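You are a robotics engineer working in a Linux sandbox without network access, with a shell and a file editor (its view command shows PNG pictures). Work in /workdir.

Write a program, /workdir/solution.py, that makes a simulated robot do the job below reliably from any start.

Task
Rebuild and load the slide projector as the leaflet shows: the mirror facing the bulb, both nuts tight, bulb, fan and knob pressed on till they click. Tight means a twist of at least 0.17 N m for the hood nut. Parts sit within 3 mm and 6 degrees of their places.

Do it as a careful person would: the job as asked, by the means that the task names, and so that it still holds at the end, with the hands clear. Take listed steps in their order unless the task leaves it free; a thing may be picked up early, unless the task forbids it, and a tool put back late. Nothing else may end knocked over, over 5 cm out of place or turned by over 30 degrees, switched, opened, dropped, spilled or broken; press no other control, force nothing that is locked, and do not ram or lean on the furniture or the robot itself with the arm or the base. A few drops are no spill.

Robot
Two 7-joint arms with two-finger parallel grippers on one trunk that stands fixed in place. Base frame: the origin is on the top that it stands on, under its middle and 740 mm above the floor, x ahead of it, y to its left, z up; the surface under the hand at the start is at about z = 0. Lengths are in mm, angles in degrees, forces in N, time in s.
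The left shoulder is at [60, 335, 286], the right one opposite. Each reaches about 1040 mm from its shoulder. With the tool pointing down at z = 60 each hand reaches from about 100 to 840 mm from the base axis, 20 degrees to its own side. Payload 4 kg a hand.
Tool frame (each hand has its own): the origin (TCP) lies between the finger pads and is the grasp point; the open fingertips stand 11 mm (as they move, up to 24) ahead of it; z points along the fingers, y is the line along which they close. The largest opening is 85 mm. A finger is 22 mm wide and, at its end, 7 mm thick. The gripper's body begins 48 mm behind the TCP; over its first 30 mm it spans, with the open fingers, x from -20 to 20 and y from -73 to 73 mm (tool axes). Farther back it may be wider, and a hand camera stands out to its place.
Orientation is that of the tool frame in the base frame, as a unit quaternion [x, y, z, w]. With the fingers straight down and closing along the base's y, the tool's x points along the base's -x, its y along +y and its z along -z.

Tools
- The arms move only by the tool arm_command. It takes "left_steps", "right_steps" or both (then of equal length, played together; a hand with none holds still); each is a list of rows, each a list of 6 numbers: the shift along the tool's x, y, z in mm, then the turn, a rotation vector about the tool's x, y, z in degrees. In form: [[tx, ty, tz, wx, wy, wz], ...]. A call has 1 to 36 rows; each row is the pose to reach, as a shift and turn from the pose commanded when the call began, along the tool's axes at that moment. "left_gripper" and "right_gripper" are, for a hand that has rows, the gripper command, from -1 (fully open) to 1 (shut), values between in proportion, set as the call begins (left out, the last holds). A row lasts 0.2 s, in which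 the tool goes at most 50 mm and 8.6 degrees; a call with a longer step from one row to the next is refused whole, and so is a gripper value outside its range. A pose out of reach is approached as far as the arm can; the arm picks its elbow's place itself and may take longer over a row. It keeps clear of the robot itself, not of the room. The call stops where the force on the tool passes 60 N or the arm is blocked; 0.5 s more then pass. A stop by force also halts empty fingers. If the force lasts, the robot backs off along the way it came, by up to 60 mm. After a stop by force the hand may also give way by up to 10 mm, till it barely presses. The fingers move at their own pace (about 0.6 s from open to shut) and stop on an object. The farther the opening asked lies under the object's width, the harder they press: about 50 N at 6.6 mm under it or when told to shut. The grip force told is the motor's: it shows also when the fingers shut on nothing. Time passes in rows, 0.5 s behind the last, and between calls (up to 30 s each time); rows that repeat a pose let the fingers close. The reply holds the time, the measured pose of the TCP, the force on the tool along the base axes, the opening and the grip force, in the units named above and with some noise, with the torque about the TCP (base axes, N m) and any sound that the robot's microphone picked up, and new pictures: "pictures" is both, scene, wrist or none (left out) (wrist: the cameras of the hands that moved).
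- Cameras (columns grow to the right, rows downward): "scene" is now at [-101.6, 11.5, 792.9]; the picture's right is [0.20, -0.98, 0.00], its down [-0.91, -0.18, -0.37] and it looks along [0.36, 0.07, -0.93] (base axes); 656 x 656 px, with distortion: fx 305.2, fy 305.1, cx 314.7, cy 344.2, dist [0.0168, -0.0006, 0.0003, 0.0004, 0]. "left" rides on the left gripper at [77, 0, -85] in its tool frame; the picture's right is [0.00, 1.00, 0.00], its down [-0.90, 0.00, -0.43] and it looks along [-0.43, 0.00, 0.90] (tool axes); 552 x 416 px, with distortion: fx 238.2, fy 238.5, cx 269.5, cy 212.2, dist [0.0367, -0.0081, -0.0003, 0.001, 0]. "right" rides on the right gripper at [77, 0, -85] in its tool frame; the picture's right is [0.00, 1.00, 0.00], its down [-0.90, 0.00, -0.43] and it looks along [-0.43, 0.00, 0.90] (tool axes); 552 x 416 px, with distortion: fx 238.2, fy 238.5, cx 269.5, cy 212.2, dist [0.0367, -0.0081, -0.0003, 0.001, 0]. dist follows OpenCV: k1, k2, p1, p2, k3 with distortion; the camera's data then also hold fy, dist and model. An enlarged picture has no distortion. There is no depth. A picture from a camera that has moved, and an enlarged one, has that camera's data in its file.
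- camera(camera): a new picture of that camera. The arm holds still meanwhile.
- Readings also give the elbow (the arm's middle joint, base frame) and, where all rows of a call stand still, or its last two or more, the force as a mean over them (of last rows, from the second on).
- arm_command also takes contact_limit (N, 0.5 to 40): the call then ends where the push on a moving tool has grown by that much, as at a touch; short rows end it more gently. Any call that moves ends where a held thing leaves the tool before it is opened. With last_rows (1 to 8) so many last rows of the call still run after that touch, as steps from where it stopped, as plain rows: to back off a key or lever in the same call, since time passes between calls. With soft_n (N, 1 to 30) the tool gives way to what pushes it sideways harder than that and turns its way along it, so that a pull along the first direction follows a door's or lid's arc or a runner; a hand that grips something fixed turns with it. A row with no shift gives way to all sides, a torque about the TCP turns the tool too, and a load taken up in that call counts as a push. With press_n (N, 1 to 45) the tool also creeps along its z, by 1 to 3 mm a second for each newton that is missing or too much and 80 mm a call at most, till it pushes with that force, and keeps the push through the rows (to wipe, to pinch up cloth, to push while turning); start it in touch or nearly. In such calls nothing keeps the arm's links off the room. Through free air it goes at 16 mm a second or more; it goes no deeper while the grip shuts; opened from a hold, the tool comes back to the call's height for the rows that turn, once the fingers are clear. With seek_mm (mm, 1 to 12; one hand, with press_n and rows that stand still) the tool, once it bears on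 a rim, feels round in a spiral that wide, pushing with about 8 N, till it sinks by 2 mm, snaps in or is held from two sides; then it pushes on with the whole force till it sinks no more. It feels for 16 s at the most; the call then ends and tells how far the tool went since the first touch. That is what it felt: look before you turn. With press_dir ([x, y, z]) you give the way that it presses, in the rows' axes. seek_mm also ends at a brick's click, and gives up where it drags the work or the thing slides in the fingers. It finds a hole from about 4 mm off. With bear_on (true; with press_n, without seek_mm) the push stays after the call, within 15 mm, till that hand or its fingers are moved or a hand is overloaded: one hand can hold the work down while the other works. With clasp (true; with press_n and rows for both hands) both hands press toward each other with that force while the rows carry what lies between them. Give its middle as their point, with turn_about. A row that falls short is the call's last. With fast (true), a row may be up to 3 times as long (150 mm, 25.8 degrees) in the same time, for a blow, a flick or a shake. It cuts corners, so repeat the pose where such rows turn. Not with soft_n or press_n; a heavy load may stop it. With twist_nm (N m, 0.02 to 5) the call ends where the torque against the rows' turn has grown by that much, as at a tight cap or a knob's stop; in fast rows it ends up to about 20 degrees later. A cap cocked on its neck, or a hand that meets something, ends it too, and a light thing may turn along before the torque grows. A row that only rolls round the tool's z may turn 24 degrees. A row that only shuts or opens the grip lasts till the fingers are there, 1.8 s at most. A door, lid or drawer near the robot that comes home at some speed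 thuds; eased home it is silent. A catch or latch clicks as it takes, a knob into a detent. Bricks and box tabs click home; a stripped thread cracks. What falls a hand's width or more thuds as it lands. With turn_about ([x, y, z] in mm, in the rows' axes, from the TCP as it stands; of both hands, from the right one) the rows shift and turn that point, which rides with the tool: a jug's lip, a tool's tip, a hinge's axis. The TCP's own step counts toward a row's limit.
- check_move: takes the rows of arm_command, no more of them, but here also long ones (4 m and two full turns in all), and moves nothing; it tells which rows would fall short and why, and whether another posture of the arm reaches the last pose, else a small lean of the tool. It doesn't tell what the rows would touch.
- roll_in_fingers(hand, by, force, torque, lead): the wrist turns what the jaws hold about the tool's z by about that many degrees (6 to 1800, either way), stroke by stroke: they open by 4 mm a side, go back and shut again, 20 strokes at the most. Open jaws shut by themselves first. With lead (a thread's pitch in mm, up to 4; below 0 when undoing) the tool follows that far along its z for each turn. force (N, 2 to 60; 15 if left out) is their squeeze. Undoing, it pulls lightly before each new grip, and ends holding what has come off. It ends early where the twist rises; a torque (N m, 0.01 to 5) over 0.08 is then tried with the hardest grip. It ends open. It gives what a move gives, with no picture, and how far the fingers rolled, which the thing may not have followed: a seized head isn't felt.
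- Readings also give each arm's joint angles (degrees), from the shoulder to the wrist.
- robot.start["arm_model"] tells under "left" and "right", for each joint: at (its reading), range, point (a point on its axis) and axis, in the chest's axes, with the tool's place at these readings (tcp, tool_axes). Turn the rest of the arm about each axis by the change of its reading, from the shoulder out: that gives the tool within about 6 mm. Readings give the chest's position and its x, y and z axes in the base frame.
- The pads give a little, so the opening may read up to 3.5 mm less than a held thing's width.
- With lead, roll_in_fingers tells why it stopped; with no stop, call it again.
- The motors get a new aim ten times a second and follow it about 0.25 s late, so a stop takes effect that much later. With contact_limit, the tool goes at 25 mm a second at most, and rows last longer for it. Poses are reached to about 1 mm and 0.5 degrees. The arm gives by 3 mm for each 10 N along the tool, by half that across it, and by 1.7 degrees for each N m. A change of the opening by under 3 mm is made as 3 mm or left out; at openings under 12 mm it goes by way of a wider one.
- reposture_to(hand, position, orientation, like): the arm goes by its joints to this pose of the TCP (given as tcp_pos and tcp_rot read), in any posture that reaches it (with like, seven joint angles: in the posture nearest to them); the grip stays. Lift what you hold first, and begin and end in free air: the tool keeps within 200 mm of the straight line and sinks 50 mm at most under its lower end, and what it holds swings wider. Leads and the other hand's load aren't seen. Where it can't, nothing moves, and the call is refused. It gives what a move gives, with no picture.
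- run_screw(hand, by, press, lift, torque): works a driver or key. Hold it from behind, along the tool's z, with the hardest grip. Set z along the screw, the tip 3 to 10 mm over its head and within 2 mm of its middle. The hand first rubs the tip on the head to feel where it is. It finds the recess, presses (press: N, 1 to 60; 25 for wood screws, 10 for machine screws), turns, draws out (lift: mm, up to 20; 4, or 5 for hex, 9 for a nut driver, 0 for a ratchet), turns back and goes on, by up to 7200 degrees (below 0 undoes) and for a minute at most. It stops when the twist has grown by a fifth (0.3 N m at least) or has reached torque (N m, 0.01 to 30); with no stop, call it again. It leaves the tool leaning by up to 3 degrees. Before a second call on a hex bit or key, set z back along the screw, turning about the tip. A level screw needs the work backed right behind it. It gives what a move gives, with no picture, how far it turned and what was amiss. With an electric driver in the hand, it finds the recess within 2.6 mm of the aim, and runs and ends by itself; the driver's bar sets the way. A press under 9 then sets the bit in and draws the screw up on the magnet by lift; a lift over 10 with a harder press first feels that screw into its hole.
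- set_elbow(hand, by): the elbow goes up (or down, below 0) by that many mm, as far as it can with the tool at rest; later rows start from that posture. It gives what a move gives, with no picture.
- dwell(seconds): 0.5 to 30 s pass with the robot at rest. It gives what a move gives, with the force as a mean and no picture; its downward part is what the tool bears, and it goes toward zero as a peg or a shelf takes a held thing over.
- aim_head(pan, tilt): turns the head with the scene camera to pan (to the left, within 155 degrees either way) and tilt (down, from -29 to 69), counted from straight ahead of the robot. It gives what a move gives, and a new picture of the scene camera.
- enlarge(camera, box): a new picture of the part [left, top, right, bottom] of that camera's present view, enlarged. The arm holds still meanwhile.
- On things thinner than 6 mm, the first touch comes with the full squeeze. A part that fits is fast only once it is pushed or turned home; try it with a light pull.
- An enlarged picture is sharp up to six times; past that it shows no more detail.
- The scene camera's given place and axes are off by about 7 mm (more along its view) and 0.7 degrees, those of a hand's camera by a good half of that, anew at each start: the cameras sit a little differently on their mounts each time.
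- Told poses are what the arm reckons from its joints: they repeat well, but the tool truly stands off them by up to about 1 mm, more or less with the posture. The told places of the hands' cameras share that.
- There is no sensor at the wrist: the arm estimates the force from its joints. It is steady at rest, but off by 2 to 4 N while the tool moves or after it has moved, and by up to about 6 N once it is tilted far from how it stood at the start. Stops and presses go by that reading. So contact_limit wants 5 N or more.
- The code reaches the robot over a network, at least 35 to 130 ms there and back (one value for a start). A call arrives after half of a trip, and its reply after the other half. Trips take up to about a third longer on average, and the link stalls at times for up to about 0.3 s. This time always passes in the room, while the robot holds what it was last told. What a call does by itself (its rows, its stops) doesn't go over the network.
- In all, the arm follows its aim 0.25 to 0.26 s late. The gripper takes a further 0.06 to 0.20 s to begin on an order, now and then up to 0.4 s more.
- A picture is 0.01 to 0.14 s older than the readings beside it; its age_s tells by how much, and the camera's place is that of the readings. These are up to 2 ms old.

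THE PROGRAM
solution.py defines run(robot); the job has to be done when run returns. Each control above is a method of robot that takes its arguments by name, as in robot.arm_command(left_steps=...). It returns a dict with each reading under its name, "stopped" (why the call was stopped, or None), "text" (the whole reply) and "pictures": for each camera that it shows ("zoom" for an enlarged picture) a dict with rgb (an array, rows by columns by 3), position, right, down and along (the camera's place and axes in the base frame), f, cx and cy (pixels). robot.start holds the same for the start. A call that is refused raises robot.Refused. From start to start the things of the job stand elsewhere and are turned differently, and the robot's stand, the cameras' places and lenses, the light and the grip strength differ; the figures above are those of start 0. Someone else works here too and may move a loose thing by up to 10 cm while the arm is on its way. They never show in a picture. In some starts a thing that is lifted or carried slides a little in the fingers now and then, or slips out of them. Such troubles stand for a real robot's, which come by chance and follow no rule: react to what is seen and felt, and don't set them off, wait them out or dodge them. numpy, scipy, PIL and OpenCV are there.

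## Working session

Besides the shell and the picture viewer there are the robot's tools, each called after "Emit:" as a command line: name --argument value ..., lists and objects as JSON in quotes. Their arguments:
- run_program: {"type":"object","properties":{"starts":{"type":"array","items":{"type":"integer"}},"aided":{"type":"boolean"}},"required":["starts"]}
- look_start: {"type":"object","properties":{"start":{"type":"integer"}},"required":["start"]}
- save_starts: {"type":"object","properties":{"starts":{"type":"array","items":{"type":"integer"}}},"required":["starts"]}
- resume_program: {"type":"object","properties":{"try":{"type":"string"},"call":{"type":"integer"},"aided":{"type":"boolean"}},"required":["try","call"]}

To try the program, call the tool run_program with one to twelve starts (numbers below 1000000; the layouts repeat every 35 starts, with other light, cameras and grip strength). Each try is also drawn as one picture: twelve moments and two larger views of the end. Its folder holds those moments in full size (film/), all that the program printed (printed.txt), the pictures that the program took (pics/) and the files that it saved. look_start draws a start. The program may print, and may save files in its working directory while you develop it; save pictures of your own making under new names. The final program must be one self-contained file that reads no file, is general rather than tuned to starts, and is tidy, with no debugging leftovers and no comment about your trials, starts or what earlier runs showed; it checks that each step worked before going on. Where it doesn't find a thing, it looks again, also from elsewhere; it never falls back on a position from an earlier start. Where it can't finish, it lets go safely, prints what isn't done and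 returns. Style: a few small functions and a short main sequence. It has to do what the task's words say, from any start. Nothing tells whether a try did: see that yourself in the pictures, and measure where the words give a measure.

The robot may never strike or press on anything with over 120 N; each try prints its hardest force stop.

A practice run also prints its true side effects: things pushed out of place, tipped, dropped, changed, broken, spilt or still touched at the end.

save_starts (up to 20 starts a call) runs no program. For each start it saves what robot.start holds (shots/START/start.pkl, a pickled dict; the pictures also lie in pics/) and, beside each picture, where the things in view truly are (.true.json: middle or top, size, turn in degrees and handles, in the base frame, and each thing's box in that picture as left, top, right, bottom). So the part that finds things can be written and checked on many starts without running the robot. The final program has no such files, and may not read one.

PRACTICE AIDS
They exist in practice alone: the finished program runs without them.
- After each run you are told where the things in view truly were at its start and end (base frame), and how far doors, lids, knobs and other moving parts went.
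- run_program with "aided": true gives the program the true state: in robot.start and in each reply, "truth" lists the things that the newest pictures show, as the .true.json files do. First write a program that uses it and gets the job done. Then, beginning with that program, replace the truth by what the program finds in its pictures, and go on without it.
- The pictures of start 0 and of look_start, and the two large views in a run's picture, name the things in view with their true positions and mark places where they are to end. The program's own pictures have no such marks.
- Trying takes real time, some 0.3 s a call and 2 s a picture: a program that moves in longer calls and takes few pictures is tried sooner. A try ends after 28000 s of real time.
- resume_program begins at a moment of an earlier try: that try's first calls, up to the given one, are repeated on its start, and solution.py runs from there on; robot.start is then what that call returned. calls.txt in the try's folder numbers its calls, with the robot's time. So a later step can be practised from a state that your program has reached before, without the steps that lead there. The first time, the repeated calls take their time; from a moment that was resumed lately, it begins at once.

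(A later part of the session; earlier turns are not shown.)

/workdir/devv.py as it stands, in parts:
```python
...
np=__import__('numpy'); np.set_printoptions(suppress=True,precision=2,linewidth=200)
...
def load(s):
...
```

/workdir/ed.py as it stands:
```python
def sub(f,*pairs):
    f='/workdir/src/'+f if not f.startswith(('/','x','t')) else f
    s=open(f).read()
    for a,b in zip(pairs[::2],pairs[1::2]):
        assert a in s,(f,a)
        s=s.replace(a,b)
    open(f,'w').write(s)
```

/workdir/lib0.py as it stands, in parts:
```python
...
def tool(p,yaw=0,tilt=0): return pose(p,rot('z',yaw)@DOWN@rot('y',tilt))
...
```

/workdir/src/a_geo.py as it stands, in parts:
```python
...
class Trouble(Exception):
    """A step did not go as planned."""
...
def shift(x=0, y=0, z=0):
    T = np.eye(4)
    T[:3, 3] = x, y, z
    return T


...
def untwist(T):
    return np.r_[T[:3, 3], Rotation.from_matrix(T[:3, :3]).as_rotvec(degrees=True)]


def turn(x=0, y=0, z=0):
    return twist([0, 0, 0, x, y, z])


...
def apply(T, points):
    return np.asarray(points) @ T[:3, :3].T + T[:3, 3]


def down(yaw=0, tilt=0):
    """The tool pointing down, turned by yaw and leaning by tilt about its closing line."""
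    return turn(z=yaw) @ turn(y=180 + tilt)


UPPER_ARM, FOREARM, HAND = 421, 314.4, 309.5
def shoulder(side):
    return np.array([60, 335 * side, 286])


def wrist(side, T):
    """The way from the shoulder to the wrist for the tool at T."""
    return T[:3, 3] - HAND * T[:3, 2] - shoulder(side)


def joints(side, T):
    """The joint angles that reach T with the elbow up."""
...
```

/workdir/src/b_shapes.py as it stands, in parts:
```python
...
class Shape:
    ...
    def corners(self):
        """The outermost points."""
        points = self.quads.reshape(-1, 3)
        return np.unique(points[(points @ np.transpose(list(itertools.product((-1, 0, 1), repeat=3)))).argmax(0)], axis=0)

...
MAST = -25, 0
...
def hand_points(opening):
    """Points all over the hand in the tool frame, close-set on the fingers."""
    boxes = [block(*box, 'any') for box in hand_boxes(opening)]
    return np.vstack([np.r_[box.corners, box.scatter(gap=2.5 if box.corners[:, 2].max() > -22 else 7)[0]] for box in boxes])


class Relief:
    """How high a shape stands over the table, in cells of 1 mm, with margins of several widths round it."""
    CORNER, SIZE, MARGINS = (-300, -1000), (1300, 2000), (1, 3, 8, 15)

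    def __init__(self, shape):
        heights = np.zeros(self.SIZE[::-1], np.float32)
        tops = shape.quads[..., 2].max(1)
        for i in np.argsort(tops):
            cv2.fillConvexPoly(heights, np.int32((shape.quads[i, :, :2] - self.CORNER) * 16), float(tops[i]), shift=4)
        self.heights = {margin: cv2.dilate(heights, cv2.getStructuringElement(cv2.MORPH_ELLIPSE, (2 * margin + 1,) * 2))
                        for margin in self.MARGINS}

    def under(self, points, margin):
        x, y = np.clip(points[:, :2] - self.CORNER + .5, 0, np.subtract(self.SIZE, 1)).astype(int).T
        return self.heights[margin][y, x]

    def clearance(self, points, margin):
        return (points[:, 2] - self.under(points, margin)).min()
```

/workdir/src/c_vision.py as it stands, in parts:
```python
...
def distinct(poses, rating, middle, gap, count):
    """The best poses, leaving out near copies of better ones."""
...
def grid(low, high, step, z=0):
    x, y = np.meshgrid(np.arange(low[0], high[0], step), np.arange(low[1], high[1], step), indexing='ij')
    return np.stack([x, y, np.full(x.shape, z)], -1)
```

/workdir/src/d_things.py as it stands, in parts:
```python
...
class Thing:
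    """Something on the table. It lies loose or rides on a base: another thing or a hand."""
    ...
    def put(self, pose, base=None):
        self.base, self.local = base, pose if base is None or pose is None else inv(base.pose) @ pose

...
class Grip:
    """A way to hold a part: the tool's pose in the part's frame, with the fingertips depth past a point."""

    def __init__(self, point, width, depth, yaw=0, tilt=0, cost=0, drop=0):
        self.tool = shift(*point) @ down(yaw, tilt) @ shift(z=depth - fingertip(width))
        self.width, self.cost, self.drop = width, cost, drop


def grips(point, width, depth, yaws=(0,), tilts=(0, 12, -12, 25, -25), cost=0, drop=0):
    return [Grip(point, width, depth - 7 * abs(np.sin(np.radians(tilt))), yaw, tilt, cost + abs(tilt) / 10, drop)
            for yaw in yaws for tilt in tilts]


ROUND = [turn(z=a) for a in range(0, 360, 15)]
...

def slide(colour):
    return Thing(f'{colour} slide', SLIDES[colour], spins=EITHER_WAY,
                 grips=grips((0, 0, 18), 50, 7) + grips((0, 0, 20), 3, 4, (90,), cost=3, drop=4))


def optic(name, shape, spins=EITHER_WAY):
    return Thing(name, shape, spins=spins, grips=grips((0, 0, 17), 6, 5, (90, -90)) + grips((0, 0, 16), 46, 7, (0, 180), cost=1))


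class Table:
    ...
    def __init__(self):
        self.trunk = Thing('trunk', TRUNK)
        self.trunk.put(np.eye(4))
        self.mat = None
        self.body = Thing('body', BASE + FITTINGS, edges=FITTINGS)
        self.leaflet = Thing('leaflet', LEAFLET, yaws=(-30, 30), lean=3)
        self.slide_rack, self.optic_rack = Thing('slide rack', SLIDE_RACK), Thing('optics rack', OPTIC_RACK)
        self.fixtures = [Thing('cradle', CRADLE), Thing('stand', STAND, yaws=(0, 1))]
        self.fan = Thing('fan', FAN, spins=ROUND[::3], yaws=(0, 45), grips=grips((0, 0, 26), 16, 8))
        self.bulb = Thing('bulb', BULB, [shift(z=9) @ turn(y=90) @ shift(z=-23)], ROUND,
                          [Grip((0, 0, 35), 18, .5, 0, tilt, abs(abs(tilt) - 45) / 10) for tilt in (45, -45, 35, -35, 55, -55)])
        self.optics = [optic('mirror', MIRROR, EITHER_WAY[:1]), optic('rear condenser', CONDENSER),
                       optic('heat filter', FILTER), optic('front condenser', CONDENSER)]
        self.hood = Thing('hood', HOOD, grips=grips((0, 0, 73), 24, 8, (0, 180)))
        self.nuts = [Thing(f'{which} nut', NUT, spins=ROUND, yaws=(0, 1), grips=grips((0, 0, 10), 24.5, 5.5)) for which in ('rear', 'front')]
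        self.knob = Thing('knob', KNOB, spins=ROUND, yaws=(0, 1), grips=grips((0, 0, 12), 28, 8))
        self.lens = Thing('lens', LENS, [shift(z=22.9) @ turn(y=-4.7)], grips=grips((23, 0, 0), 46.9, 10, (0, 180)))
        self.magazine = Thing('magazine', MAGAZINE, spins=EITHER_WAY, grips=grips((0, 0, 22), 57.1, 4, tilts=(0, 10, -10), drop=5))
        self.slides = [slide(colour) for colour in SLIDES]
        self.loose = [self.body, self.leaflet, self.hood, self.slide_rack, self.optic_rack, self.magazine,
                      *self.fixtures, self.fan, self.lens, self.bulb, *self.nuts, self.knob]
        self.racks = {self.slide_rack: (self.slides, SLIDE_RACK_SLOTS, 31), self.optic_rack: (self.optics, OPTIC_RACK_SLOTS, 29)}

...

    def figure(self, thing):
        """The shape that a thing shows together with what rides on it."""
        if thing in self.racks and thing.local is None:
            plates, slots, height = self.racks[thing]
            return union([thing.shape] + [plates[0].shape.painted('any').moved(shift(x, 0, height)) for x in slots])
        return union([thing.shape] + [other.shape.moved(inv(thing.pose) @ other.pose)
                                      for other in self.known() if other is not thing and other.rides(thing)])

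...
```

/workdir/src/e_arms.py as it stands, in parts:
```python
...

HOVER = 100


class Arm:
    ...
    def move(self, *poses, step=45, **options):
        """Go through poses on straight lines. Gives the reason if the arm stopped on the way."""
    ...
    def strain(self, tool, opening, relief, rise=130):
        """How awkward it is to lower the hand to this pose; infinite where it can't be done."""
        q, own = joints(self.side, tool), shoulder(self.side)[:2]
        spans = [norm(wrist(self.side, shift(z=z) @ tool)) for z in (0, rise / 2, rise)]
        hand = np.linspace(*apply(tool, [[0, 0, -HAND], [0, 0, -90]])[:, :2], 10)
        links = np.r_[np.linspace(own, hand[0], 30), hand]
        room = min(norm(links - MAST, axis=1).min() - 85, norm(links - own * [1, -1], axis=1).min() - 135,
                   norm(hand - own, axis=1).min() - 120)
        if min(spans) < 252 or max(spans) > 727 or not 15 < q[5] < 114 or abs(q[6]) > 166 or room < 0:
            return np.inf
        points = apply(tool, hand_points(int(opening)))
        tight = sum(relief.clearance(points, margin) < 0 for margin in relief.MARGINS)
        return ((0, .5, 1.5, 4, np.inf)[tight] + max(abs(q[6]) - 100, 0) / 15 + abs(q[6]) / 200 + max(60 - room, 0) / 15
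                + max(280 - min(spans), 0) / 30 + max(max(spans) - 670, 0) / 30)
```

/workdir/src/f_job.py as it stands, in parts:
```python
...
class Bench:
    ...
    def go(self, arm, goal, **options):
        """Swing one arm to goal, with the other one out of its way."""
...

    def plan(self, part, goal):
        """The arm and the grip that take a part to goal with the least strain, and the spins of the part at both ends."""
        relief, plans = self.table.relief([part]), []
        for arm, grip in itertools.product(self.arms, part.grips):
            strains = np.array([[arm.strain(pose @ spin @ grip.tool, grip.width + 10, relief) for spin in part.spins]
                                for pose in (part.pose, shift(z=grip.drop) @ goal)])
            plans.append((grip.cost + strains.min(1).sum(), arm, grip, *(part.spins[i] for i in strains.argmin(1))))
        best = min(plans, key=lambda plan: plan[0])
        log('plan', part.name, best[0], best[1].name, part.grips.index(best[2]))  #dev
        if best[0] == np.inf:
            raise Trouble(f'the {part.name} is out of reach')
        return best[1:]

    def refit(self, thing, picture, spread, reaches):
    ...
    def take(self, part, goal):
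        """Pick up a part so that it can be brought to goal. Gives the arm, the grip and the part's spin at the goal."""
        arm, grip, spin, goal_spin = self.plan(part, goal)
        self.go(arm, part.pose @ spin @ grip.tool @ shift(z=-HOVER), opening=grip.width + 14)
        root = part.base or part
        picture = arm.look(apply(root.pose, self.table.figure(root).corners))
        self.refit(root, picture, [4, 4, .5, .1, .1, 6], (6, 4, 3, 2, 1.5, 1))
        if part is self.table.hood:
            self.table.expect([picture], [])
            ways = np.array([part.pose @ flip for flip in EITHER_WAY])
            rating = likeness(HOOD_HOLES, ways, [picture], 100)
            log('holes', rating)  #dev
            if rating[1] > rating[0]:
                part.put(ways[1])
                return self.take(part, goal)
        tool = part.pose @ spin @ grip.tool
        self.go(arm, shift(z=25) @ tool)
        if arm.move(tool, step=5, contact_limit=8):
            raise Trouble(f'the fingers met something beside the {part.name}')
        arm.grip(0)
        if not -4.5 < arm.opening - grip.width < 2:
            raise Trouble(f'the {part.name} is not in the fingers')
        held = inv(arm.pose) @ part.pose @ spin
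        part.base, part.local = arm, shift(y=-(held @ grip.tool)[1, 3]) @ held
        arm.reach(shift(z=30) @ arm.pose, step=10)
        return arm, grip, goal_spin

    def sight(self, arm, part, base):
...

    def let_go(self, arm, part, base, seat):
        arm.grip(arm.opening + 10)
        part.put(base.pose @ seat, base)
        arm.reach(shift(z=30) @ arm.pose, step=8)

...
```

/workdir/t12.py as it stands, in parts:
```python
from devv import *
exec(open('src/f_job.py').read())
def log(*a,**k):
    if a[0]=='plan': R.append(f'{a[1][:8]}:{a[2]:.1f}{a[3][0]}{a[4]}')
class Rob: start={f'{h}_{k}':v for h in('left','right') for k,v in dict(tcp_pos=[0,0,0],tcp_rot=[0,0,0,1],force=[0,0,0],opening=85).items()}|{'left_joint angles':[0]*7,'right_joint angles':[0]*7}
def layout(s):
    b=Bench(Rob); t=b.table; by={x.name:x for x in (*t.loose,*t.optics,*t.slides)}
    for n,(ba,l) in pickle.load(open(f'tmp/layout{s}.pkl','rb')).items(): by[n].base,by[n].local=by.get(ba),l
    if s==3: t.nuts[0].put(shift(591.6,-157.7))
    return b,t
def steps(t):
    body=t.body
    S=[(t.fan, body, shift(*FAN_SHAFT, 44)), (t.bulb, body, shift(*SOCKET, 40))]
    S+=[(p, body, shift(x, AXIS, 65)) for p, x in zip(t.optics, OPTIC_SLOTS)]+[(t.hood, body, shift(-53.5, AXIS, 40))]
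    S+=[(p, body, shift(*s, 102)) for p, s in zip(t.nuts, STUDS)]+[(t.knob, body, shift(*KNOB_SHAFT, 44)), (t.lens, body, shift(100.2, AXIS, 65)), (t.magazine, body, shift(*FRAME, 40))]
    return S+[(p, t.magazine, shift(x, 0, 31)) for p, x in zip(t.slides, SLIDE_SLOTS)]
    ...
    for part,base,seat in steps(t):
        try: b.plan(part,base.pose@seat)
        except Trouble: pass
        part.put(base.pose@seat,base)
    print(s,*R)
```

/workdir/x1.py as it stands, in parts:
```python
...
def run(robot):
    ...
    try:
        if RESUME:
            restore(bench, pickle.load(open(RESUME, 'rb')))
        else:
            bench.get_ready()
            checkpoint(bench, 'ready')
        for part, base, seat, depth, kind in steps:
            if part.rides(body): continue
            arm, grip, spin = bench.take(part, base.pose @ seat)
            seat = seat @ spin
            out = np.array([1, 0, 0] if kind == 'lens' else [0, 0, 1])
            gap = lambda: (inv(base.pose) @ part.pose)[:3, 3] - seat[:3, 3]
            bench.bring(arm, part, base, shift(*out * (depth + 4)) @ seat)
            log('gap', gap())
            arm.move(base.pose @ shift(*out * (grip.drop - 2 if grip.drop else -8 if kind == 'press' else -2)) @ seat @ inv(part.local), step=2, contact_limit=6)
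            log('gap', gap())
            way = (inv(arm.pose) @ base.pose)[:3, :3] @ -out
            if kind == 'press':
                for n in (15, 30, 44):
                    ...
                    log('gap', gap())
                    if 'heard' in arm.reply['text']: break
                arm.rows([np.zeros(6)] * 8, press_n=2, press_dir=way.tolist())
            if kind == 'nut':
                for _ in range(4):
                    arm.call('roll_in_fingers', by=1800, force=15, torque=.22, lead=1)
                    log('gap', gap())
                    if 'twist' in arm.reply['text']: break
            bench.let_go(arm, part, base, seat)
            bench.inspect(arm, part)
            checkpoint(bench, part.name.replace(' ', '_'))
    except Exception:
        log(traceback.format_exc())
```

```bash
cd /workdir && cat > /tmp/e1.py <<'E'
import sys; sys.path.insert(0,'/workdir')
from ed import sub
sub('d_things.py',
"""        self.width, self.cost, self.drop = width, cost, drop


def grips(point, width, depth, yaws=(0,), tilts=(0, 12, -12, 25, -25), cost=0, drop=0):
    return [Grip(point, width, depth - 7 * abs(np.sin(np.radians(tilt))), yaw, tilt, cost + abs(tilt) / 10, drop)
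            for yaw in yaws for tilt in tilts]
""","""        self.width, self.cost, self.drop = width, cost, drop
        self.wide, self.loose = width + 13, max(width + 7, 12.5)


def grips(point, width, depth, yaws=(0,), tilts=(0, 12, -12, 25, -25, 40, -40), cost=0, drop=0):
    return [Grip(point, width, depth - 7 * abs(np.sin(np.radians(tilt))), yaw, tilt, cost + abs(tilt) / 8, drop)
            for yaw in yaws for tilt in tilts]
""",
"grips((0, 0, 20), 3, 4, (90,), cost=3, drop=4))","grips((0, 0, 21), 3, 1.5, (90,), cost=2))",
"grips=grips((0, 0, 17), 6, 5, (90, -90)) + grips((0, 0, 16), 46, 7, (0, 180), cost=1))",
"grips=grips((0, 0, 17), 6, 5, (90, -90)) + grips((0, 0, 19), 6, 1.5, (90, -90), cost=1)\n                 + grips((0, 0, 16), 46, 7, (0, 180), cost=1))",
"[Grip((0, 0, 35), 18, .5, 0, tilt, abs(abs(tilt) - 45) / 10) for tilt in (45, -45, 35, -35, 55, -55)])",
"[Grip((0, 0, 30), 18, 8.5 / np.sin(np.radians(lean)) - 11 / np.tan(np.radians(lean)), 0, way * lean, abs(lean - 45) / 10)\n                           for lean in (45, 55, 65, 90) for way in (1, -1)])",
"grips=grips((0, 0, 10), 24.5, 5.5))","grips=grips((0, 0, 10), 24.5, 5.5))",
)
sub('e_arms.py',
"""        q, own = joints(self.side, tool), shoulder(self.side)[:2]
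""","""        if abs(tool[2, 1]) > .22 or tool[2, 2] > -.35:
            return np.inf
        q, own = joints(self.side, tool), shoulder(self.side)[:2]
""")
sub('f_job.py',
'''    def plan(self, part, goal):
        """The arm and the grip that take a part to goal with the least strain, and the spins of the part at both ends."""
        relief, plans = self.table.relief([part]), []
        for arm, grip in itertools.product(self.arms, part.grips):
            strains = np.array([[arm.strain(pose @ spin @ grip.tool, grip.width + 10, relief) for spin in part.spins]
                                for pose in (part.pose, shift(z=grip.drop) @ goal)])
            plans.append((grip.cost + strains.min(1).sum(), arm, grip, *(part.spins[i] for i in strains.argmin(1))))
        best = min(plans, key=lambda plan: plan[0])
        log('plan', part.name, best[0], best[1].name, part.grips.index(best[2]))  #dev
        if best[0] == np.inf:
            raise Trouble(f'the {part.name} is out of reach')
        return best[1:]
''','''    def strains(self, part, pose, relief, taking):
        """For each arm, grip and spin, the strain of taking the part from pose or of leaving it there."""
        return np.array([[[arm.strain(pose @ spin @ grip.tool, grip.wide, relief) + grip.cost if taking else
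                           arm.strain(shift(z=grip.drop) @ pose @ spin @ grip.tool, grip.loose, relief)
                           for spin in part.spins] for grip in part.grips] for arm in self.arms])

    def plan(self, part, goal):
        """The easiest first leg of a part's way: the arm, the grip, the part's spin in it, and its pose at the end."""
        relief = self.table.relief([part])
        first, last = self.strains(part, part.pose, relief, True), self.strains(part, goal, relief, False)
        ways = [((first.min(2) + last.min(2)).min(), goal, last)]
        if ways[0][0] > DETOUR + 3:
            for stop in self.table.stops(part, relief):
                there = self.strains(part, stop, relief, True)
                ways.append((DETOUR + (first.min(2) + there.min(2)).min() + (there.min(2) + last.min(2)).min(), stop, there))
        cost, end, last = min(ways, key=lambda way: way[0])
        arm, grip = np.unravel_index((first.min(2) + last.min(2)).argmin(), first.shape[:2])
        log('plan', part.name, cost, self.arms[arm].name, grip, end is not goal)  #dev
        if cost == np.inf:
            raise Trouble(f'the {part.name} is out of reach')
        return (self.arms[arm], part.grips[grip], part.spins[first[arm, grip].argmin()],
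                end @ part.spins[last[arm, grip].argmin()], end is goal)
''')
sub('e_arms.py',"HOVER = 100\n","HOVER, DETOUR = 100, 4\n")
sub('d_things.py','''    def figure(self, thing):''','''    def stops(self, part, relief):
        """Poses for a part on the roomiest spots of the mat."""
        spots = grid((150, -500), (560, 501), 20).reshape(-1, 3)
        room = cv2.distanceTransform(np.uint8(relief.heights[1] == 0), cv2.DIST_L2, 3)[relief.cells(spots)]
        room[(spots[:, :2] < self.low + 60).any(1) | (spots[:, :2] > self.high - 60).any(1)] = 0
        poses = np.array([shift(*spot) for spot in spots])[room > norm(part.shape.corners[:, :2], axis=1).max() + 15]
        rating = room[room > norm(part.shape.corners[:, :2], axis=1).max() + 15].clip(0, 90) - abs(poses[:, 1, 3]) / 10
        return [pose @ turn(z=yaw) @ rest for pose in distinct(poses, rating, np.zeros(3), 90, 10) for rest in part.rests
                for yaw in range(0, 360 if len(part.spins) < 3 or abs(rest[2, 2]) < .9 else 1, 30)]

    def figure(self, thing):''')
sub('b_shapes.py','''    def under(self, points, margin):
        x, y = np.clip(points[:, :2] - self.CORNER + .5, 0, np.subtract(self.SIZE, 1)).astype(int).T
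        return self.heights[margin][y, x]
''','''    def cells(self, points):
        return tuple(np.clip(points[:, :2] - self.CORNER + .5, 0, np.subtract(self.SIZE, 1)).astype(int).T[::-1])

    def under(self, points, margin):
        return self.heights[margin][self.cells(points)]
''')
sub('t12.py',"R.append(f'{a[1][:8]}:{a[2]:.1f}{a[3][0]}{a[4]}')","R.append(f'{a[1][:6]}:{a[2]:.1f}{a[3][0]}{a[4]}'+'*'*a[5])",
"    if s==3: t.nuts","    t.low,t.high=np.array([-50,-620]),np.array([640,640])\n    if s==3: t.nuts",
"        try: b.plan(part,base.pose@seat)\n","        try:\n            for _ in range(3):\n                *_,end,done=b.plan(part,base.pose@seat)\n                if done: break\n                part.put(end)\n",
"print(s,*R)","print(s,*R,round(time.process_time()))")
E
python3 /tmp/e1.py; (OMP_NUM_THREADS=1 python3 t12.py 0 1 2 3 4 5 > tmp/a.txt 2>&1 &  OMP_NUM_THREADS=1 python3 t12.py 6 7 8 9 10 11 > tmp/b.txt 2>&1; wait); cat tmp/a.txt tmp/b.txt; python3 -c "
import pickle;d=pickle.load(open('runs/013_start2/state_ready.pkl','rb'));print(d['low'],d['high'])"
```

```text
0 fan:5.8l6 bulb:5.4l3 mirror:6.2l41 rear c:5.2r28 heat f:4.8l16 front :6.0l2 hood:0.6l7 rear n:0.9r0 front :5.9r4 knob:3.9l4 lens:8.7r7 magazi:4.5r0 white :1.9l0 blue s:1.9l0 yellow:3.3l0 green :2.0l0 red sl:2.3l0 orange:2.0l0 7
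1 fan:0.8l0 bulb:infl0 mirror:4.2r21 rear c:4.3l16 heat f:4.4l16 front :5.7r14 hood:0.6l7 rear n:0.8r0 front :0.5r0 knob:0.9r0 lens:2.1r0 magazi:1.8l0 white :2.3l0 blue s:1.7r0 yellow:4.5l0 green :1.7r0 red sl:2.6l0 orange:1.8l0 13
2 fan:0.6r0 bulb:15.4r7* bulb:1.3l1 mirror:4.5l32 rear c:1.6r28 heat f:7.9r16 front :20.4l6* front :5.3r14 hood:0.3l7 rear n:2.4r2 front :2.8r2 knob:3.7r4 lens:4.7r0 magazi:7.1l0 white :3.5l1 blue s:1.8l0 yellow:3.7r2 green :1.9l0 red sl:4.1r2 orange:2.8l0 37
3 fan:1.7l2 bulb:15.8r6* bulb:0.6l1 mirror:4.3l16 rear c:3.5l30 heat f:3.5l14 front :5.6l14 hood:3.6l4 rear n:3.9r2 front :1.1l0 knob:0.5r0 lens:2.7r7 magazi:4.3r0 white :2.0l0 blue s:2.2l0 yellow:3.8l0 green :1.7l0 red sl:3.1l0 orange:1.8l0 43
4 fan:4.4l4 bulb:19.4l6* bulb:2.0r3 mirror:3.5r29 rear c:3.4r28 heat f:4.2l16 front :6.7l16 hood:3.0l9 rear n:0.5r0 front :0.5r0 knob:1.2r0 lens:5.1r7 magazi:4.2l0 white :3.5l0 blue s:1.7l0 yellow:6.0l0 green :1.8l0 red sl:4.5l0 orange:2.4l0 49
5 fan:6.7r4 bulb:4.8l0 mirror:4.3l32 rear c:2.8l30 heat f:4.2l16 front :7.4l16 hood:2.7l9 rear n:0.6r0 front :0.6r0 knob:0.5r0 lens:5.1r7 magazi:4.4l0 white :5.2r4 blue s:1.8l0 yellow:11.8r6 green :1.9l0 red sl:7.5l1 orange:3.3l0 70
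6 fan:1.9l2 bulb:17.7r7* bulb:0.5l1 mirror:1.3r28 rear c:1.4r28 heat f:3.4r14 front :8.3r14 hood:3.3l0 rear n:1.2l0 front :0.5l0 knob:6.5l4 lens:5.8r2 magazi:2.0r0 white :4.2r2 blue s:2.3r0 yellow:5.3r4 green :3.0l0 red sl:5.2r4 orange:3.6r2 16
7 fan:0.8l0 bulb:6.7l0* bulb:0.8l1 mirror:2.2l35 rear c:1.6l35 heat f:2.8l14 front :5.2l14 hood:0.4l7 rear n:1.6l0 front :2.2r2 knob:0.6r0 lens:4.3l7 magazi:4.4r0 white :3.0r0 blue s:1.9r0 yellow:6.0r2 green :1.7r0 red sl:2.6l0 orange:1.7r0 22
8 fan:0.6l0 bulb:4.9l0 mirror:6.3l25 rear c:5.7l18 heat f:12.7l34 front :8.2l18 hood:0.8l7 rear n:0.5l0 front :1.8l0 knob:2.2r0 lens:2.0r0 magazi:4.3r0 white :2.0l0 blue s:1.6r0 yellow:3.9l0 green :1.7r0 red sl:2.0l0 orange:1.8r0 43
9 fan:8.7l6 bulb:infl0 mirror:2.7r28 rear c:4.2l16 heat f:4.2l16 front :5.9r14 hood:0.6l0 rear n:4.4r4 front :0.6r0 knob:0.6r0 lens:5.8r2 magazi:2.2r0 white :1.8l0 blue s:1.8l0 yellow:1.8l0 green :1.8l0 red sl:1.8l0 orange:1.8l0 50
10 fan:0.7l0 bulb:13.3l4* bulb:2.4l1 mirror:3.3l30 rear c:4.5l32 heat f:3.8l14 front :4.5l0 hood:1.3l7 rear n:0.6l0 front :2.1r2 knob:0.5r0 lens:1.9r0 magazi:infl0 white :2.5l0 blue s:3.4r0 yellow:3.3l0 green :2.6r0 red sl:2.5l0 orange:3.0l0 57
11 fan:1.6l2 bulb:9.6l4 mirror:6.3r29 rear c:4.0l37 heat f:4.2l16 front :7.1l16 hood:2.8l0 rear n:3.7l2 front :3.3l2 knob:0.6r0 lens:4.6r7 magazi:4.8r0 white :2.3r0 blue s:1.8l0 yellow:2.2r0 green :1.8l0 red sl:2.2r0 orange:2.3r0 71
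[ -60 -640] [730 590]
```

```bash
cd /workdir && cat > t13.py <<'E'
from t12 import *
import t12; t12.R=[]
def why(arm,tool,opening,rel,rise=130):
    if abs(tool[2, 1]) > .22 or tool[2, 2] > -.35: return None
    q, own = joints(arm.side, tool), shoulder(arm.side)[:2]
    spans = [norm(wrist(arm.side, shift(z=z) @ tool)) for z in (0, rise / 2, rise)]
    hand = np.linspace(*apply(tool, [[0, 0, -HAND], [0, 0, -90]])[:, :2], 10)
    links = np.r_[np.linspace(own, hand[0], 30), hand]
    room = (norm(links - MAST, axis=1).min() - 85, norm(links - own * [1, -1], axis=1).min() - 135, norm(hand - own, axis=1).min() - 120)
    P=hand_points(int(opening)); Q=apply(tool,P); c=Q[:,2]-rel.under(Q,1)
    return f"span {min(spans):.0f}-{max(spans):.0f} j6 {q[5]:.0f} j7 {q[6]:.0f} room {np.round(room)} clr {c.min():.1f}@{P[c.argmin()].round()} s={arm.strain(tool,opening,rel):.1f}"
for a in sys.argv[1:]:
    s,name,end,gs=a.split(':'); s=int(s)
    b,t=layout(s)
    for part,base,seat in steps(t):
        if part.name==name: break
        part.put(base.pose@seat,base)
    rel=t.relief([part]); print(s,name,untwist(part.pose))
    for arm in b.arms:
      for gi in map(int,gs.split(',')):
        g=part.grips[gi]
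        pose,o=(part.pose,g.wide) if end=='pick' else (shift(z=g.drop)@base.pose@seat,g.loose)
        for sp in part.spins:
            w=why(arm,pose@sp@g.tool,o,rel)
            if w: print('  ',arm.name,gi,w)
E
OMP_NUM_THREADS=1 python3 t13.py 9:bulb:pick:6,7 10:magazine:pick:0,1,2 "2:front condenser:pick:0,14,28" "2:front condenser:put:0,14,28"
```

```text
9 bulb [ 352.24  472.87    9.    103.93   38.09 -103.93]
   left 6 span 298-344 j6 12 j7 163 room [261. 535. 174.] clr 1.1@[-11. -22.  23.] s=inf
   left 7 span 298-344 j6 12 j7 -17 room [261. 535. 174.] clr 1.1@[11. 22. 23.] s=inf
   right 6 span 835-852 j6 91 j7 149 room [104.  82. 713.] clr 1.1@[-11. -22.  23.] s=inf
   right 7 span 835-852 j6 91 j7 -31 room [104.  82. 713.] clr 1.1@[11. 22. 23.] s=inf
10 magazine [ 203.7  -403.6    -0.03   -0.      0.    173.13]
   left 0 span 755-776 j6 92 j7 -72 room [ 62.  -7. 632.] clr 21.2@[-11. -42.  16.] s=inf
   left 0 span 755-776 j6 92 j7 108 room [ 62.  -7. 632.] clr 21.2@[11. 42. 16.] s=inf
   left 1 span 739-760 j6 90 j7 -76 room [ 39. -55. 617.] clr -6.3@[ -46.  -38. -298.] s=inf
   left 1 span 774-794 j6 96 j7 111 room [ 84.  39. 638.] clr 20.5@[-11.  42.  16.] s=inf
   left 2 span 774-794 j6 96 j7 -69 room [ 84.  39. 638.] clr 20.5@[ 11. -42.  16.] s=inf
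   left 2 span 739-760 j6 90 j7 104 room [ 39. -55. 617.] clr -229.7@[ 98.  18. -80.] s=inf
   right 0 span 171-249 j6 6 j7 -161 room [261. 535.  39.] clr 21.2@[-11. -42.  16.] s=inf
   right 0 span 171-249 j6 6 j7 19 room [261. 535.  39.] clr 21.2@[11. 42. 16.] s=inf
   right 1 span 121-216 j6 37 j7 -158 room [261. 535. -13.] clr -6.3@[ -46.  -38. -298.] s=inf
   right 1 span 221-284 j6 13 j7 -177 room [261. 535.  57.] clr 20.5@[-11.  42.  16.] s=inf
   right 2 span 221-284 j6 13 j7 3 room [261. 535.  57.] clr 20.5@[ 11. -42.  16.] s=inf
   right 2 span 121-216 j6 37 j7 22 room [261. 535. -13.] clr -229.7@[ 98.  18. -80.] s=inf
2 front condenser [147.78 282.78  29.02   0.    -0.   100.27]
   left 0 span 135-241 j6 4 j7 139 room [246. 489. -18.] clr -180.0@[-39. -31. -85.] s=inf
   left 0 span 135-241 j6 4 j7 -41 room [246. 489. -18.] clr -185.0@[ 90.  17. -80.] s=inf
   left 14 span 139-246 j6 0 j7 -48 room [246. 489. -18.] clr -174.5@[-39. -31. -85.] s=inf
   left 14 span 139-246 j6 0 j7 132 room [246. 489. -18.] clr -179.5@[ 90.  17. -80.] s=inf
   left 28 span 132-237 j6 8 j7 -131 room [246. 489. -18.] clr -251.4@[-18.  60. -19.] s=inf
   left 28 span 132-237 j6 8 j7 49 room [246. 489. -18.] clr -251.4@[ 18. -60. -19.] s=inf
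   right 0 span 630-661 j6 62 j7 -72 room [ 46. -33. 504.] clr -180.0@[-39. -31. -85.] s=inf
   right 0 span 630-661 j6 62 j7 108 room [ 46. -33. 504.] clr -185.0@[ 90.  17. -80.] s=inf
   right 14 span 631-663 j6 62 j7 -72 room [ 46. -33. 504.] clr -174.5@[-39. -31. -85.] s=inf
   right 14 span 631-663 j6 62 j7 108 room [ 46. -33. 504.] clr -179.5@[ 90.  17. -80.] s=inf
   right 28 span 630-659 j6 61 j7 -162 room [ 46. -33. 504.] clr -251.4@[-18.  60. -19.] s=inf
   right 28 span 630-659 j6 61 j7 18 room [ 46. -33. 504.] clr -251.4@[ 18. -60. -19.] s=inf
2 front condenser [147.78 282.78  29.02   0.    -0.   100.27]
   left 0 span 524-569 j6 50 j7 134 room [195. 294. 389.] clr -5.0@[ 4. 19. 18.] s=inf
   left 0 span 524-569 j6 50 j7 -46 room [195. 294. 389.] clr -5.0@[ -0. -19.  18.] s=inf
   left 14 span 525-571 j6 51 j7 134 room [195. 294. 389.] clr 0.5@[ 4. 19. 18.] s=7.0
   left 14 span 525-571 j6 51 j7 -46 room [195. 294. 389.] clr 0.5@[ -0. -19.  18.] s=4.2
   left 28 span 523-567 j6 50 j7 -136 room [195. 294. 389.] clr -39.6@[ 11. -34.  20.] s=inf
   left 28 span 523-567 j6 50 j7 44 room [195. 294. 389.] clr -39.6@[-11.  34.  20.] s=inf
   right 0 span 447-499 j6 42 j7 135 room [225. 374. 309.] clr -5.0@[ 4. 19. 18.] s=inf
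   right 0 span 447-499 j6 42 j7 -45 room [225. 374. 309.] clr -5.0@[ -0. -19.  18.] s=inf
   right 14 span 448-502 j6 43 j7 135 room [225. 374. 309.] clr 0.5@[ 4. 19. 18.] s=7.0
   right 14 span 448-502 j6 43 j7 -45 room [225. 374. 309.] clr 0.5@[ -0. -19.  18.] s=4.2
   right 28 span 445-496 j6 41 j7 45 room [225. 374. 309.] clr -39.6@[ 11. -34.  20.] s=inf
   right 28 span 445-496 j6 41 j7 -135 room [225. 374. 309.] clr -39.6@[-11.  34.  20.] s=inf
```

```bash
cd /workdir && cat > /tmp/e1.py <<'E'
import sys; sys.path.insert(0,'/workdir')
from ed import sub
sub('b_shapes.py',"(1, 3, 8, 15)","(0, 1, 3, 8, 15)")
sub('e_arms.py',"(0, .5, 1.5, 4, np.inf)","(0, .5, 1.5, 4, 8, np.inf)","not 15 < q[5] < 114","q[5] > 114",
"+ max(280 - min(spans), 0) / 30","+ max(20 - q[5], 0) / 3 + max(280 - min(spans), 0) / 30")
sub('d_things.py',
"""[Grip((0, 0, 30), 18, 8.5 / np.sin(np.radians(lean)) - 11 / np.tan(np.radians(lean)), 0, way * lean, abs(lean - 45) / 10)
                           for lean in (45, 55, 65, 90) for way in (1, -1)])""",
"""[bulb_grip(lean * way) for lean in (45, 55, 65, 78, 90, 105, 120) for way in (1, -1)]
                          + [Grip((0, 0, 23), 46, 3, cost=7, roll=way * 90) for way in (1, -1)])""",
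"""def slide(colour):""",'''def bulb_grip(lean):
    """Across the glass, with the fingers at an angle to the bulb's axis and just off the table when it lies."""
    sine, cosine = abs(np.sin(np.radians(lean))), abs(np.cos(np.radians(lean)))
    return Grip((0, 0, 30), 18, (8 - 11 * cosine) / sine, 0, lean, min(abs(lean) - 45, 40) / 10)


def slide(colour):''',
"tilt=0, cost=0, drop=0):\n        self.tool = shift(*point) @ down(yaw, tilt)","tilt=0, cost=0, drop=0, roll=0):\n        self.tool = shift(*point) @ turn(x=roll) @ down(yaw, tilt)",
"57.1, 4, tilts=(0, 10, -10), drop=5)","57.1, 4, drop=5)",
"SLIDES[colour], spins=","SLIDES[colour], (), spins=",
"Thing(name, shape, spins=spins","Thing(name, shape, (), spins=spins",
"relief.heights[1] == 0","relief.heights[0] == 0")
sub('f_job.py',"DETOUR + 3","DETOUR + 4")
E
python3 /tmp/e1.py; (OMP_NUM_THREADS=1 python3 t12.py 0 1 2 3 4 5 > tmp/a.txt 2>&1 &  OMP_NUM_THREADS=1 python3 t12.py 6 7 8 9 10 11 > tmp/b.txt 2>&1; wait); cat tmp/a.txt tmp/b.txt
```

```text
0 fan:5.8l6 bulb:5.4l3 mirror:6.2l41 rear c:5.2r28 heat f:4.8l16 front :6.0l2 hood:0.6l7 rear n:0.9r0 front :5.9r4 knob:3.9l4 lens:8.9l4 magazi:4.5r0 white :1.9l0 blue s:1.9l0 yellow:3.3l0 green :2.0l0 red sl:2.3l0 orange:2.0l0 7
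1 fan:0.8l0 bulb:infl0 mirror:4.2r21 rear c:4.3l16 heat f:4.4l16 front :5.7r14 hood:0.6l7 rear n:0.8r0 front :0.5r0 knob:0.9r0 lens:2.1r0 magazi:1.8l0 white :2.3l0 blue s:1.7r0 yellow:4.5l0 green :1.8l0 red sl:2.6l0 orange:1.8l0 17
2 fan:0.6r0 bulb:14.4r9* bulb:1.3l1 mirror:4.5l32 rear c:1.6r28 heat f:7.9r16 front :15.2l13 hood:0.3l7 rear n:2.4r2 front :3.5r2 knob:3.7r4 lens:4.7r0 magazi:7.1l0 white :3.5l1 blue s:1.8l0 yellow:3.7r2 green :1.9l0 red sl:4.1r2 orange:2.8l0 26
3 fan:1.7l2 bulb:13.0r13* bulb:0.5l1 mirror:4.3l16 rear c:3.5l30 heat f:4.1l14 front :5.6l14 hood:3.6l4 rear n:3.9r2 front :1.1l0 knob:0.5r0 lens:2.7r7 magazi:4.3r0 white :2.0l0 blue s:2.2l0 yellow:3.8l0 green :1.7l0 red sl:3.1l0 orange:1.8l0 36
4 fan:4.4l4 bulb:15.8r11* bulb:0.6l1 mirror:3.5r29 rear c:3.4r28 heat f:4.2l16 front :6.7l16 hood:3.0l9 rear n:1.4r0 front :0.5r0 knob:1.2r0 lens:5.1r7 magazi:4.2l0 white :3.5l0 blue s:1.7l0 yellow:6.0l0 green :1.8l0 red sl:4.5l0 orange:2.4l0 45
5 fan:6.7r4 bulb:4.8l0 mirror:4.3l32 rear c:2.8l30 heat f:4.2l16 front :7.4l16 hood:2.7l9 rear n:0.6r0 front :1.3r0 knob:0.5r0 lens:5.1r7 magazi:4.4l0 white :5.2r4 blue s:1.8l0 yellow:11.8r6 green :1.9l0 red sl:7.5l1 orange:3.3l0 51
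6 fan:1.9l2 bulb:14.3r11* bulb:0.5l1 mirror:1.3r28 rear c:1.4r28 heat f:3.4r14 front :8.3r14 hood:3.3l0 rear n:1.2l0 front :0.5l0 knob:6.5l4 lens:4.3r0 magazi:2.0r0 white :4.2r2 blue s:2.3l0 yellow:5.3r4 green :3.0l0 red sl:5.2r4 orange:3.6r2 11
7 fan:0.8l0 bulb:7.0l0 mirror:2.2l35 rear c:1.6l35 heat f:2.8l14 front :5.2l14 hood:0.4l7 rear n:1.6l0 front :2.2r2 knob:0.7r0 lens:4.3l7 magazi:4.4r0 white :4.2r0 blue s:1.9r0 yellow:6.0r2 green :1.7r0 red sl:2.6l0 orange:1.8r0 16
8 fan:1.7l0 bulb:4.9l0 mirror:6.3l25 rear c:5.7l18 heat f:12.0l4 front :8.2l18 hood:0.8l7 rear n:0.5l0 front :1.8l0 knob:2.2r0 lens:2.0r0 magazi:4.3r0 white :2.0l0 blue s:1.6r0 yellow:3.9l0 green :1.7r0 red sl:2.0l0 orange:2.0l0 21
9 fan:8.7l6 bulb:12.7l13* bulb:0.5r1 mirror:2.7r28 rear c:4.2l16 heat f:4.2l16 front :5.9r14 hood:0.6l0 rear n:4.4r4 front :0.6r0 knob:0.6r0 lens:5.8r2 magazi:2.2r0 white :1.8l0 blue s:1.8l0 yellow:1.8l0 green :1.8l0 red sl:1.8l0 orange:1.8l0 31
10 fan:0.7l0 bulb:12.6r13* bulb:0.4l1 mirror:3.3l30 rear c:4.5l32 heat f:4.3l16 front :5.0l0 hood:1.3l7 rear n:0.6l0 front :2.1r2 knob:0.5r0 lens:1.9r0 magazi:11.9r4* magazi:1.6r0 white :2.5l0 blue s:4.0r0 yellow:3.3l0 green :3.7l0 red sl:2.5l0 orange:3.0l0 42
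11 fan:1.6l2 bulb:9.6l4 mirror:6.3r29 rear c:4.2l16 heat f:4.2l16 front :7.1l16 hood:2.8l0 rear n:3.7l2 front :3.3l2 knob:0.6r0 lens:4.6r7 magazi:4.8r0 white :2.6r7 blue s:1.8l0 yellow:2.2r0 green :1.8l0 red sl:2.6r0 orange:2.3l0 51
```

```bash
cd /workdir && OMP_NUM_THREADS=1 python3 t13.py 1:bulb:pick:6,7,10,11,14 | cut -c1-120; python3 -c "
import pickle,numpy as np
np.set_printoptions(suppress=True,precision=0)
for k,(b,l) in pickle.load(open('tmp/layout1.pkl','rb')).items():
    if b is None: print(k,l[:2,3],np.degrees(np.arctan2(l[1,0],l[0,0])).round())"
```

```text
1 bulb [149.11 287.93   8.97 -18.04  88.68  18.04]
   left 6 span 185-250 j6 6 j7 43 room [261. 523.  20.] clr -5.8@[ 18.  57. -24.] s=inf
   left 7 span 185-250 j6 6 j7 -137 room [261. 523.  20.] clr -1.6@[-20. -61. -28.] s=inf
   left 10 span 88-187 j6 36 j7 118 room [209. 468. -41.] clr -234.6@[-20. -62. -76.] s=inf
   left 11 span 88-187 j6 36 j7 -62 room [209. 468. -41.] clr -232.8@[ 46.  46. -85.] s=inf
   left 14 span 224-251 j6 32 j7 23 room [261. 535. -32.] clr -317.8@[ 18. -60. -19.] s=inf
   left 14 span 178-196 j6 21 j7 58 room [261. 535. -33.] clr -307.2@[ 18. -60. -19.] s=inf
   left 14 span 122-184 j6 36 j7 107 room [261. 535. -33.] clr -297.5@[ 18. -60. -19.] s=inf
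   left 14 span 96-191 j6 35 j7 72 room [261. 530. -33.] clr -281.2@[ 20. -72. -28.] s=inf
   left 14 span 127-216 j6 27 j7 48 room [259. 506.  -3.] clr -217.2@[ 46. -46. -85.] s=inf
   left 14 span 189-251 j6 8 j7 150 room [229. 437.  17.] clr -11.2@[-18.  51. -19.] s=inf
   left 14 span 257-292 j6 27 j7 178 room [205. 376.  38.] clr -19.4@[-18.  60. -19.] s=inf
   left 14 span 323-333 j6 45 j7 180 room [190. 329.  58.] clr -24.9@[-12.  56. -19.] s=inf
   left 14 span 373-389 j6 61 j7 -180 room [182. 296.  73.] clr -70.2@[ -46.   46. -133.] s=inf
   right 6 span 687-707 j6 77 j7 -49 room [ 85.   5. 538.] clr -5.8@[ 18.  57. -24.] s=inf
   right 7 span 687-707 j6 77 j7 131 room [ 85.   5. 538.] clr -1.6@[-20. -61. -28.] s=inf
   right 10 span 604-626 j6 47 j7 -75 room [ 21. -56. 483.] clr -234.6@[-20. -62. -76.] s=inf
   right 11 span 604-626 j6 47 j7 105 room [ 21. -56. 483.] clr -232.8@[ 46.  46. -85.] s=inf
   right 14 span 894-901 j6 135 j7 33 room [  -0. -127.  602.] clr -317.8@[ 18. -60. -19.] s=inf
   right 14 span 846-850 j6 125 j7 30 room [   9. -119.  587.] clr -307.2@[ 18. -60. -19.] s=inf
   right 14 span 784-796 j6 115 j7 29 room [ 20. -95. 568.] clr -297.5@[ 18. -60. -19.] s=inf
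   right 14 span 715-734 j6 91 j7 28 room [ 36. -63. 545.] clr -281.2@[ 20. -72. -28.] s=inf
   right 14 span 644-667 j6 61 j7 33 room [ 56. -18. 521.] clr -217.2@[ 46. -46. -85.] s=inf
   right 14 span 573-597 j6 37 j7 49 room [ 81.   2. 452.] clr -11.2@[-18.  51. -19.] s=inf
   right 14 span 512-530 j6 23 j7 96 room [109.  23. 391.] clr -19.4@[-18.  60. -19.] s=inf
   right 14 span 464-472 j6 34 j7 148 room [137.  43. 344.] clr -24.9@[-12.  56. -19.] s=inf
   right 14 span 432-446 j6 54 j7 169 room [160.  58. 311.] clr -70.2@[ -46.   46. -133.] s=inf
body [204.  37.] -89.0
leaflet [500.  45.] -1.0
hood [406. 420.] 96.0
slide rack [ 275. -251.] 64.0
optics rack [250. 308.] 85.0
magazine [432.  20.] -83.0
cradle [ 450. -167.] -90.0
stand [356. 280.] 35.0
fan [604. 344.] 50.0
lens [ 427. -298.] 84.0
bulb [149. 288.] -159.0
rear nut [ 425. -372.] -7.0
front nut [ 583. -410.] -9.0
knob [ 512. -234.] -23.0
```

```bash
cd /workdir && cat > /tmp/e1.py <<'E'
import sys; sys.path.insert(0,'/workdir')
from ed import sub
sub('e_arms.py',"or room < 0:","or room < -25:","+ max(60 - room, 0) / 15\n","+ max(60 - room, 0) / 15 + max(-room, 0) / 2\n")
sub('d_things.py',"(45, 55, 65, 78, 90, 105, 120)","(45, 55, 65, 75, 82, 90, 100, 115)")
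sub('f_job.py',
'''        """Pick up a part so that it can be brought to goal. Gives the arm, the grip and the part's spin at the goal."""
        arm, grip, spin, goal_spin = self.plan(part, goal)
        self.go(arm, part.pose @ spin @ grip.tool @ shift(z=-HOVER), opening=grip.width + 14)
''','''        """Pick up a part on its way to goal. Gives the arm, the grip, the pose to leave it in and whether that is the goal."""
        arm, grip, spin, end, direct = self.plan(part, goal)
        self.go(arm, part.pose @ spin @ grip.tool @ shift(z=-HOVER), opening=grip.wide)
''',
"        return arm, grip, goal_spin\n","        return arm, grip, end, direct\n",
'''    def let_go(self, arm, part, base, seat):
        arm.grip(arm.opening + 10)
        part.put(base.pose @ seat, base)
''','''    def lay_down(self, arm, grip, part, pose):
        self.go(arm, shift(z=15) @ pose @ inv(part.local))
        arm.move(shift(z=-3) @ pose @ inv(part.local), step=3, contact_limit=6)
        self.let_go(arm, grip, part, None, pose)

    def let_go(self, arm, grip, part, base, pose):
        arm.grip(grip.loose)
        part.put(pose, base)
''')
sub('x1.py',
'''            arm, grip, spin = bench.take(part, base.pose @ seat)
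            seat = seat @ spin
''','''            while True:
                arm, grip, end, direct = bench.take(part, base.pose @ seat)
                if direct: break
                bench.lay_down(arm, grip, part, end)
            seat = inv(base.pose) @ end
''',"bench.let_go(arm, part, base, seat)","bench.let_go(arm, grip, part, base, base.pose @ seat)")
E
python3 /tmp/e1.py; OMP_NUM_THREADS=1 python3 t12.py 1; python3 build.py dev x1.py
```

```text
1 fan:0.8l0 bulb:30.1r10* bulb:1.6l1 mirror:4.2r21 rear c:4.3l16 heat f:4.4l16 front :5.7r14 hood:0.6l7 rear n:0.8r0 front :0.5r0 knob:0.9r0 lens:2.1r0 magazi:1.8l0 white :2.3l0 blue s:1.7r0 yellow:4.5l0 green :1.8l0 red sl:2.6l0 orange:1.8l0 11
1153 lines
```

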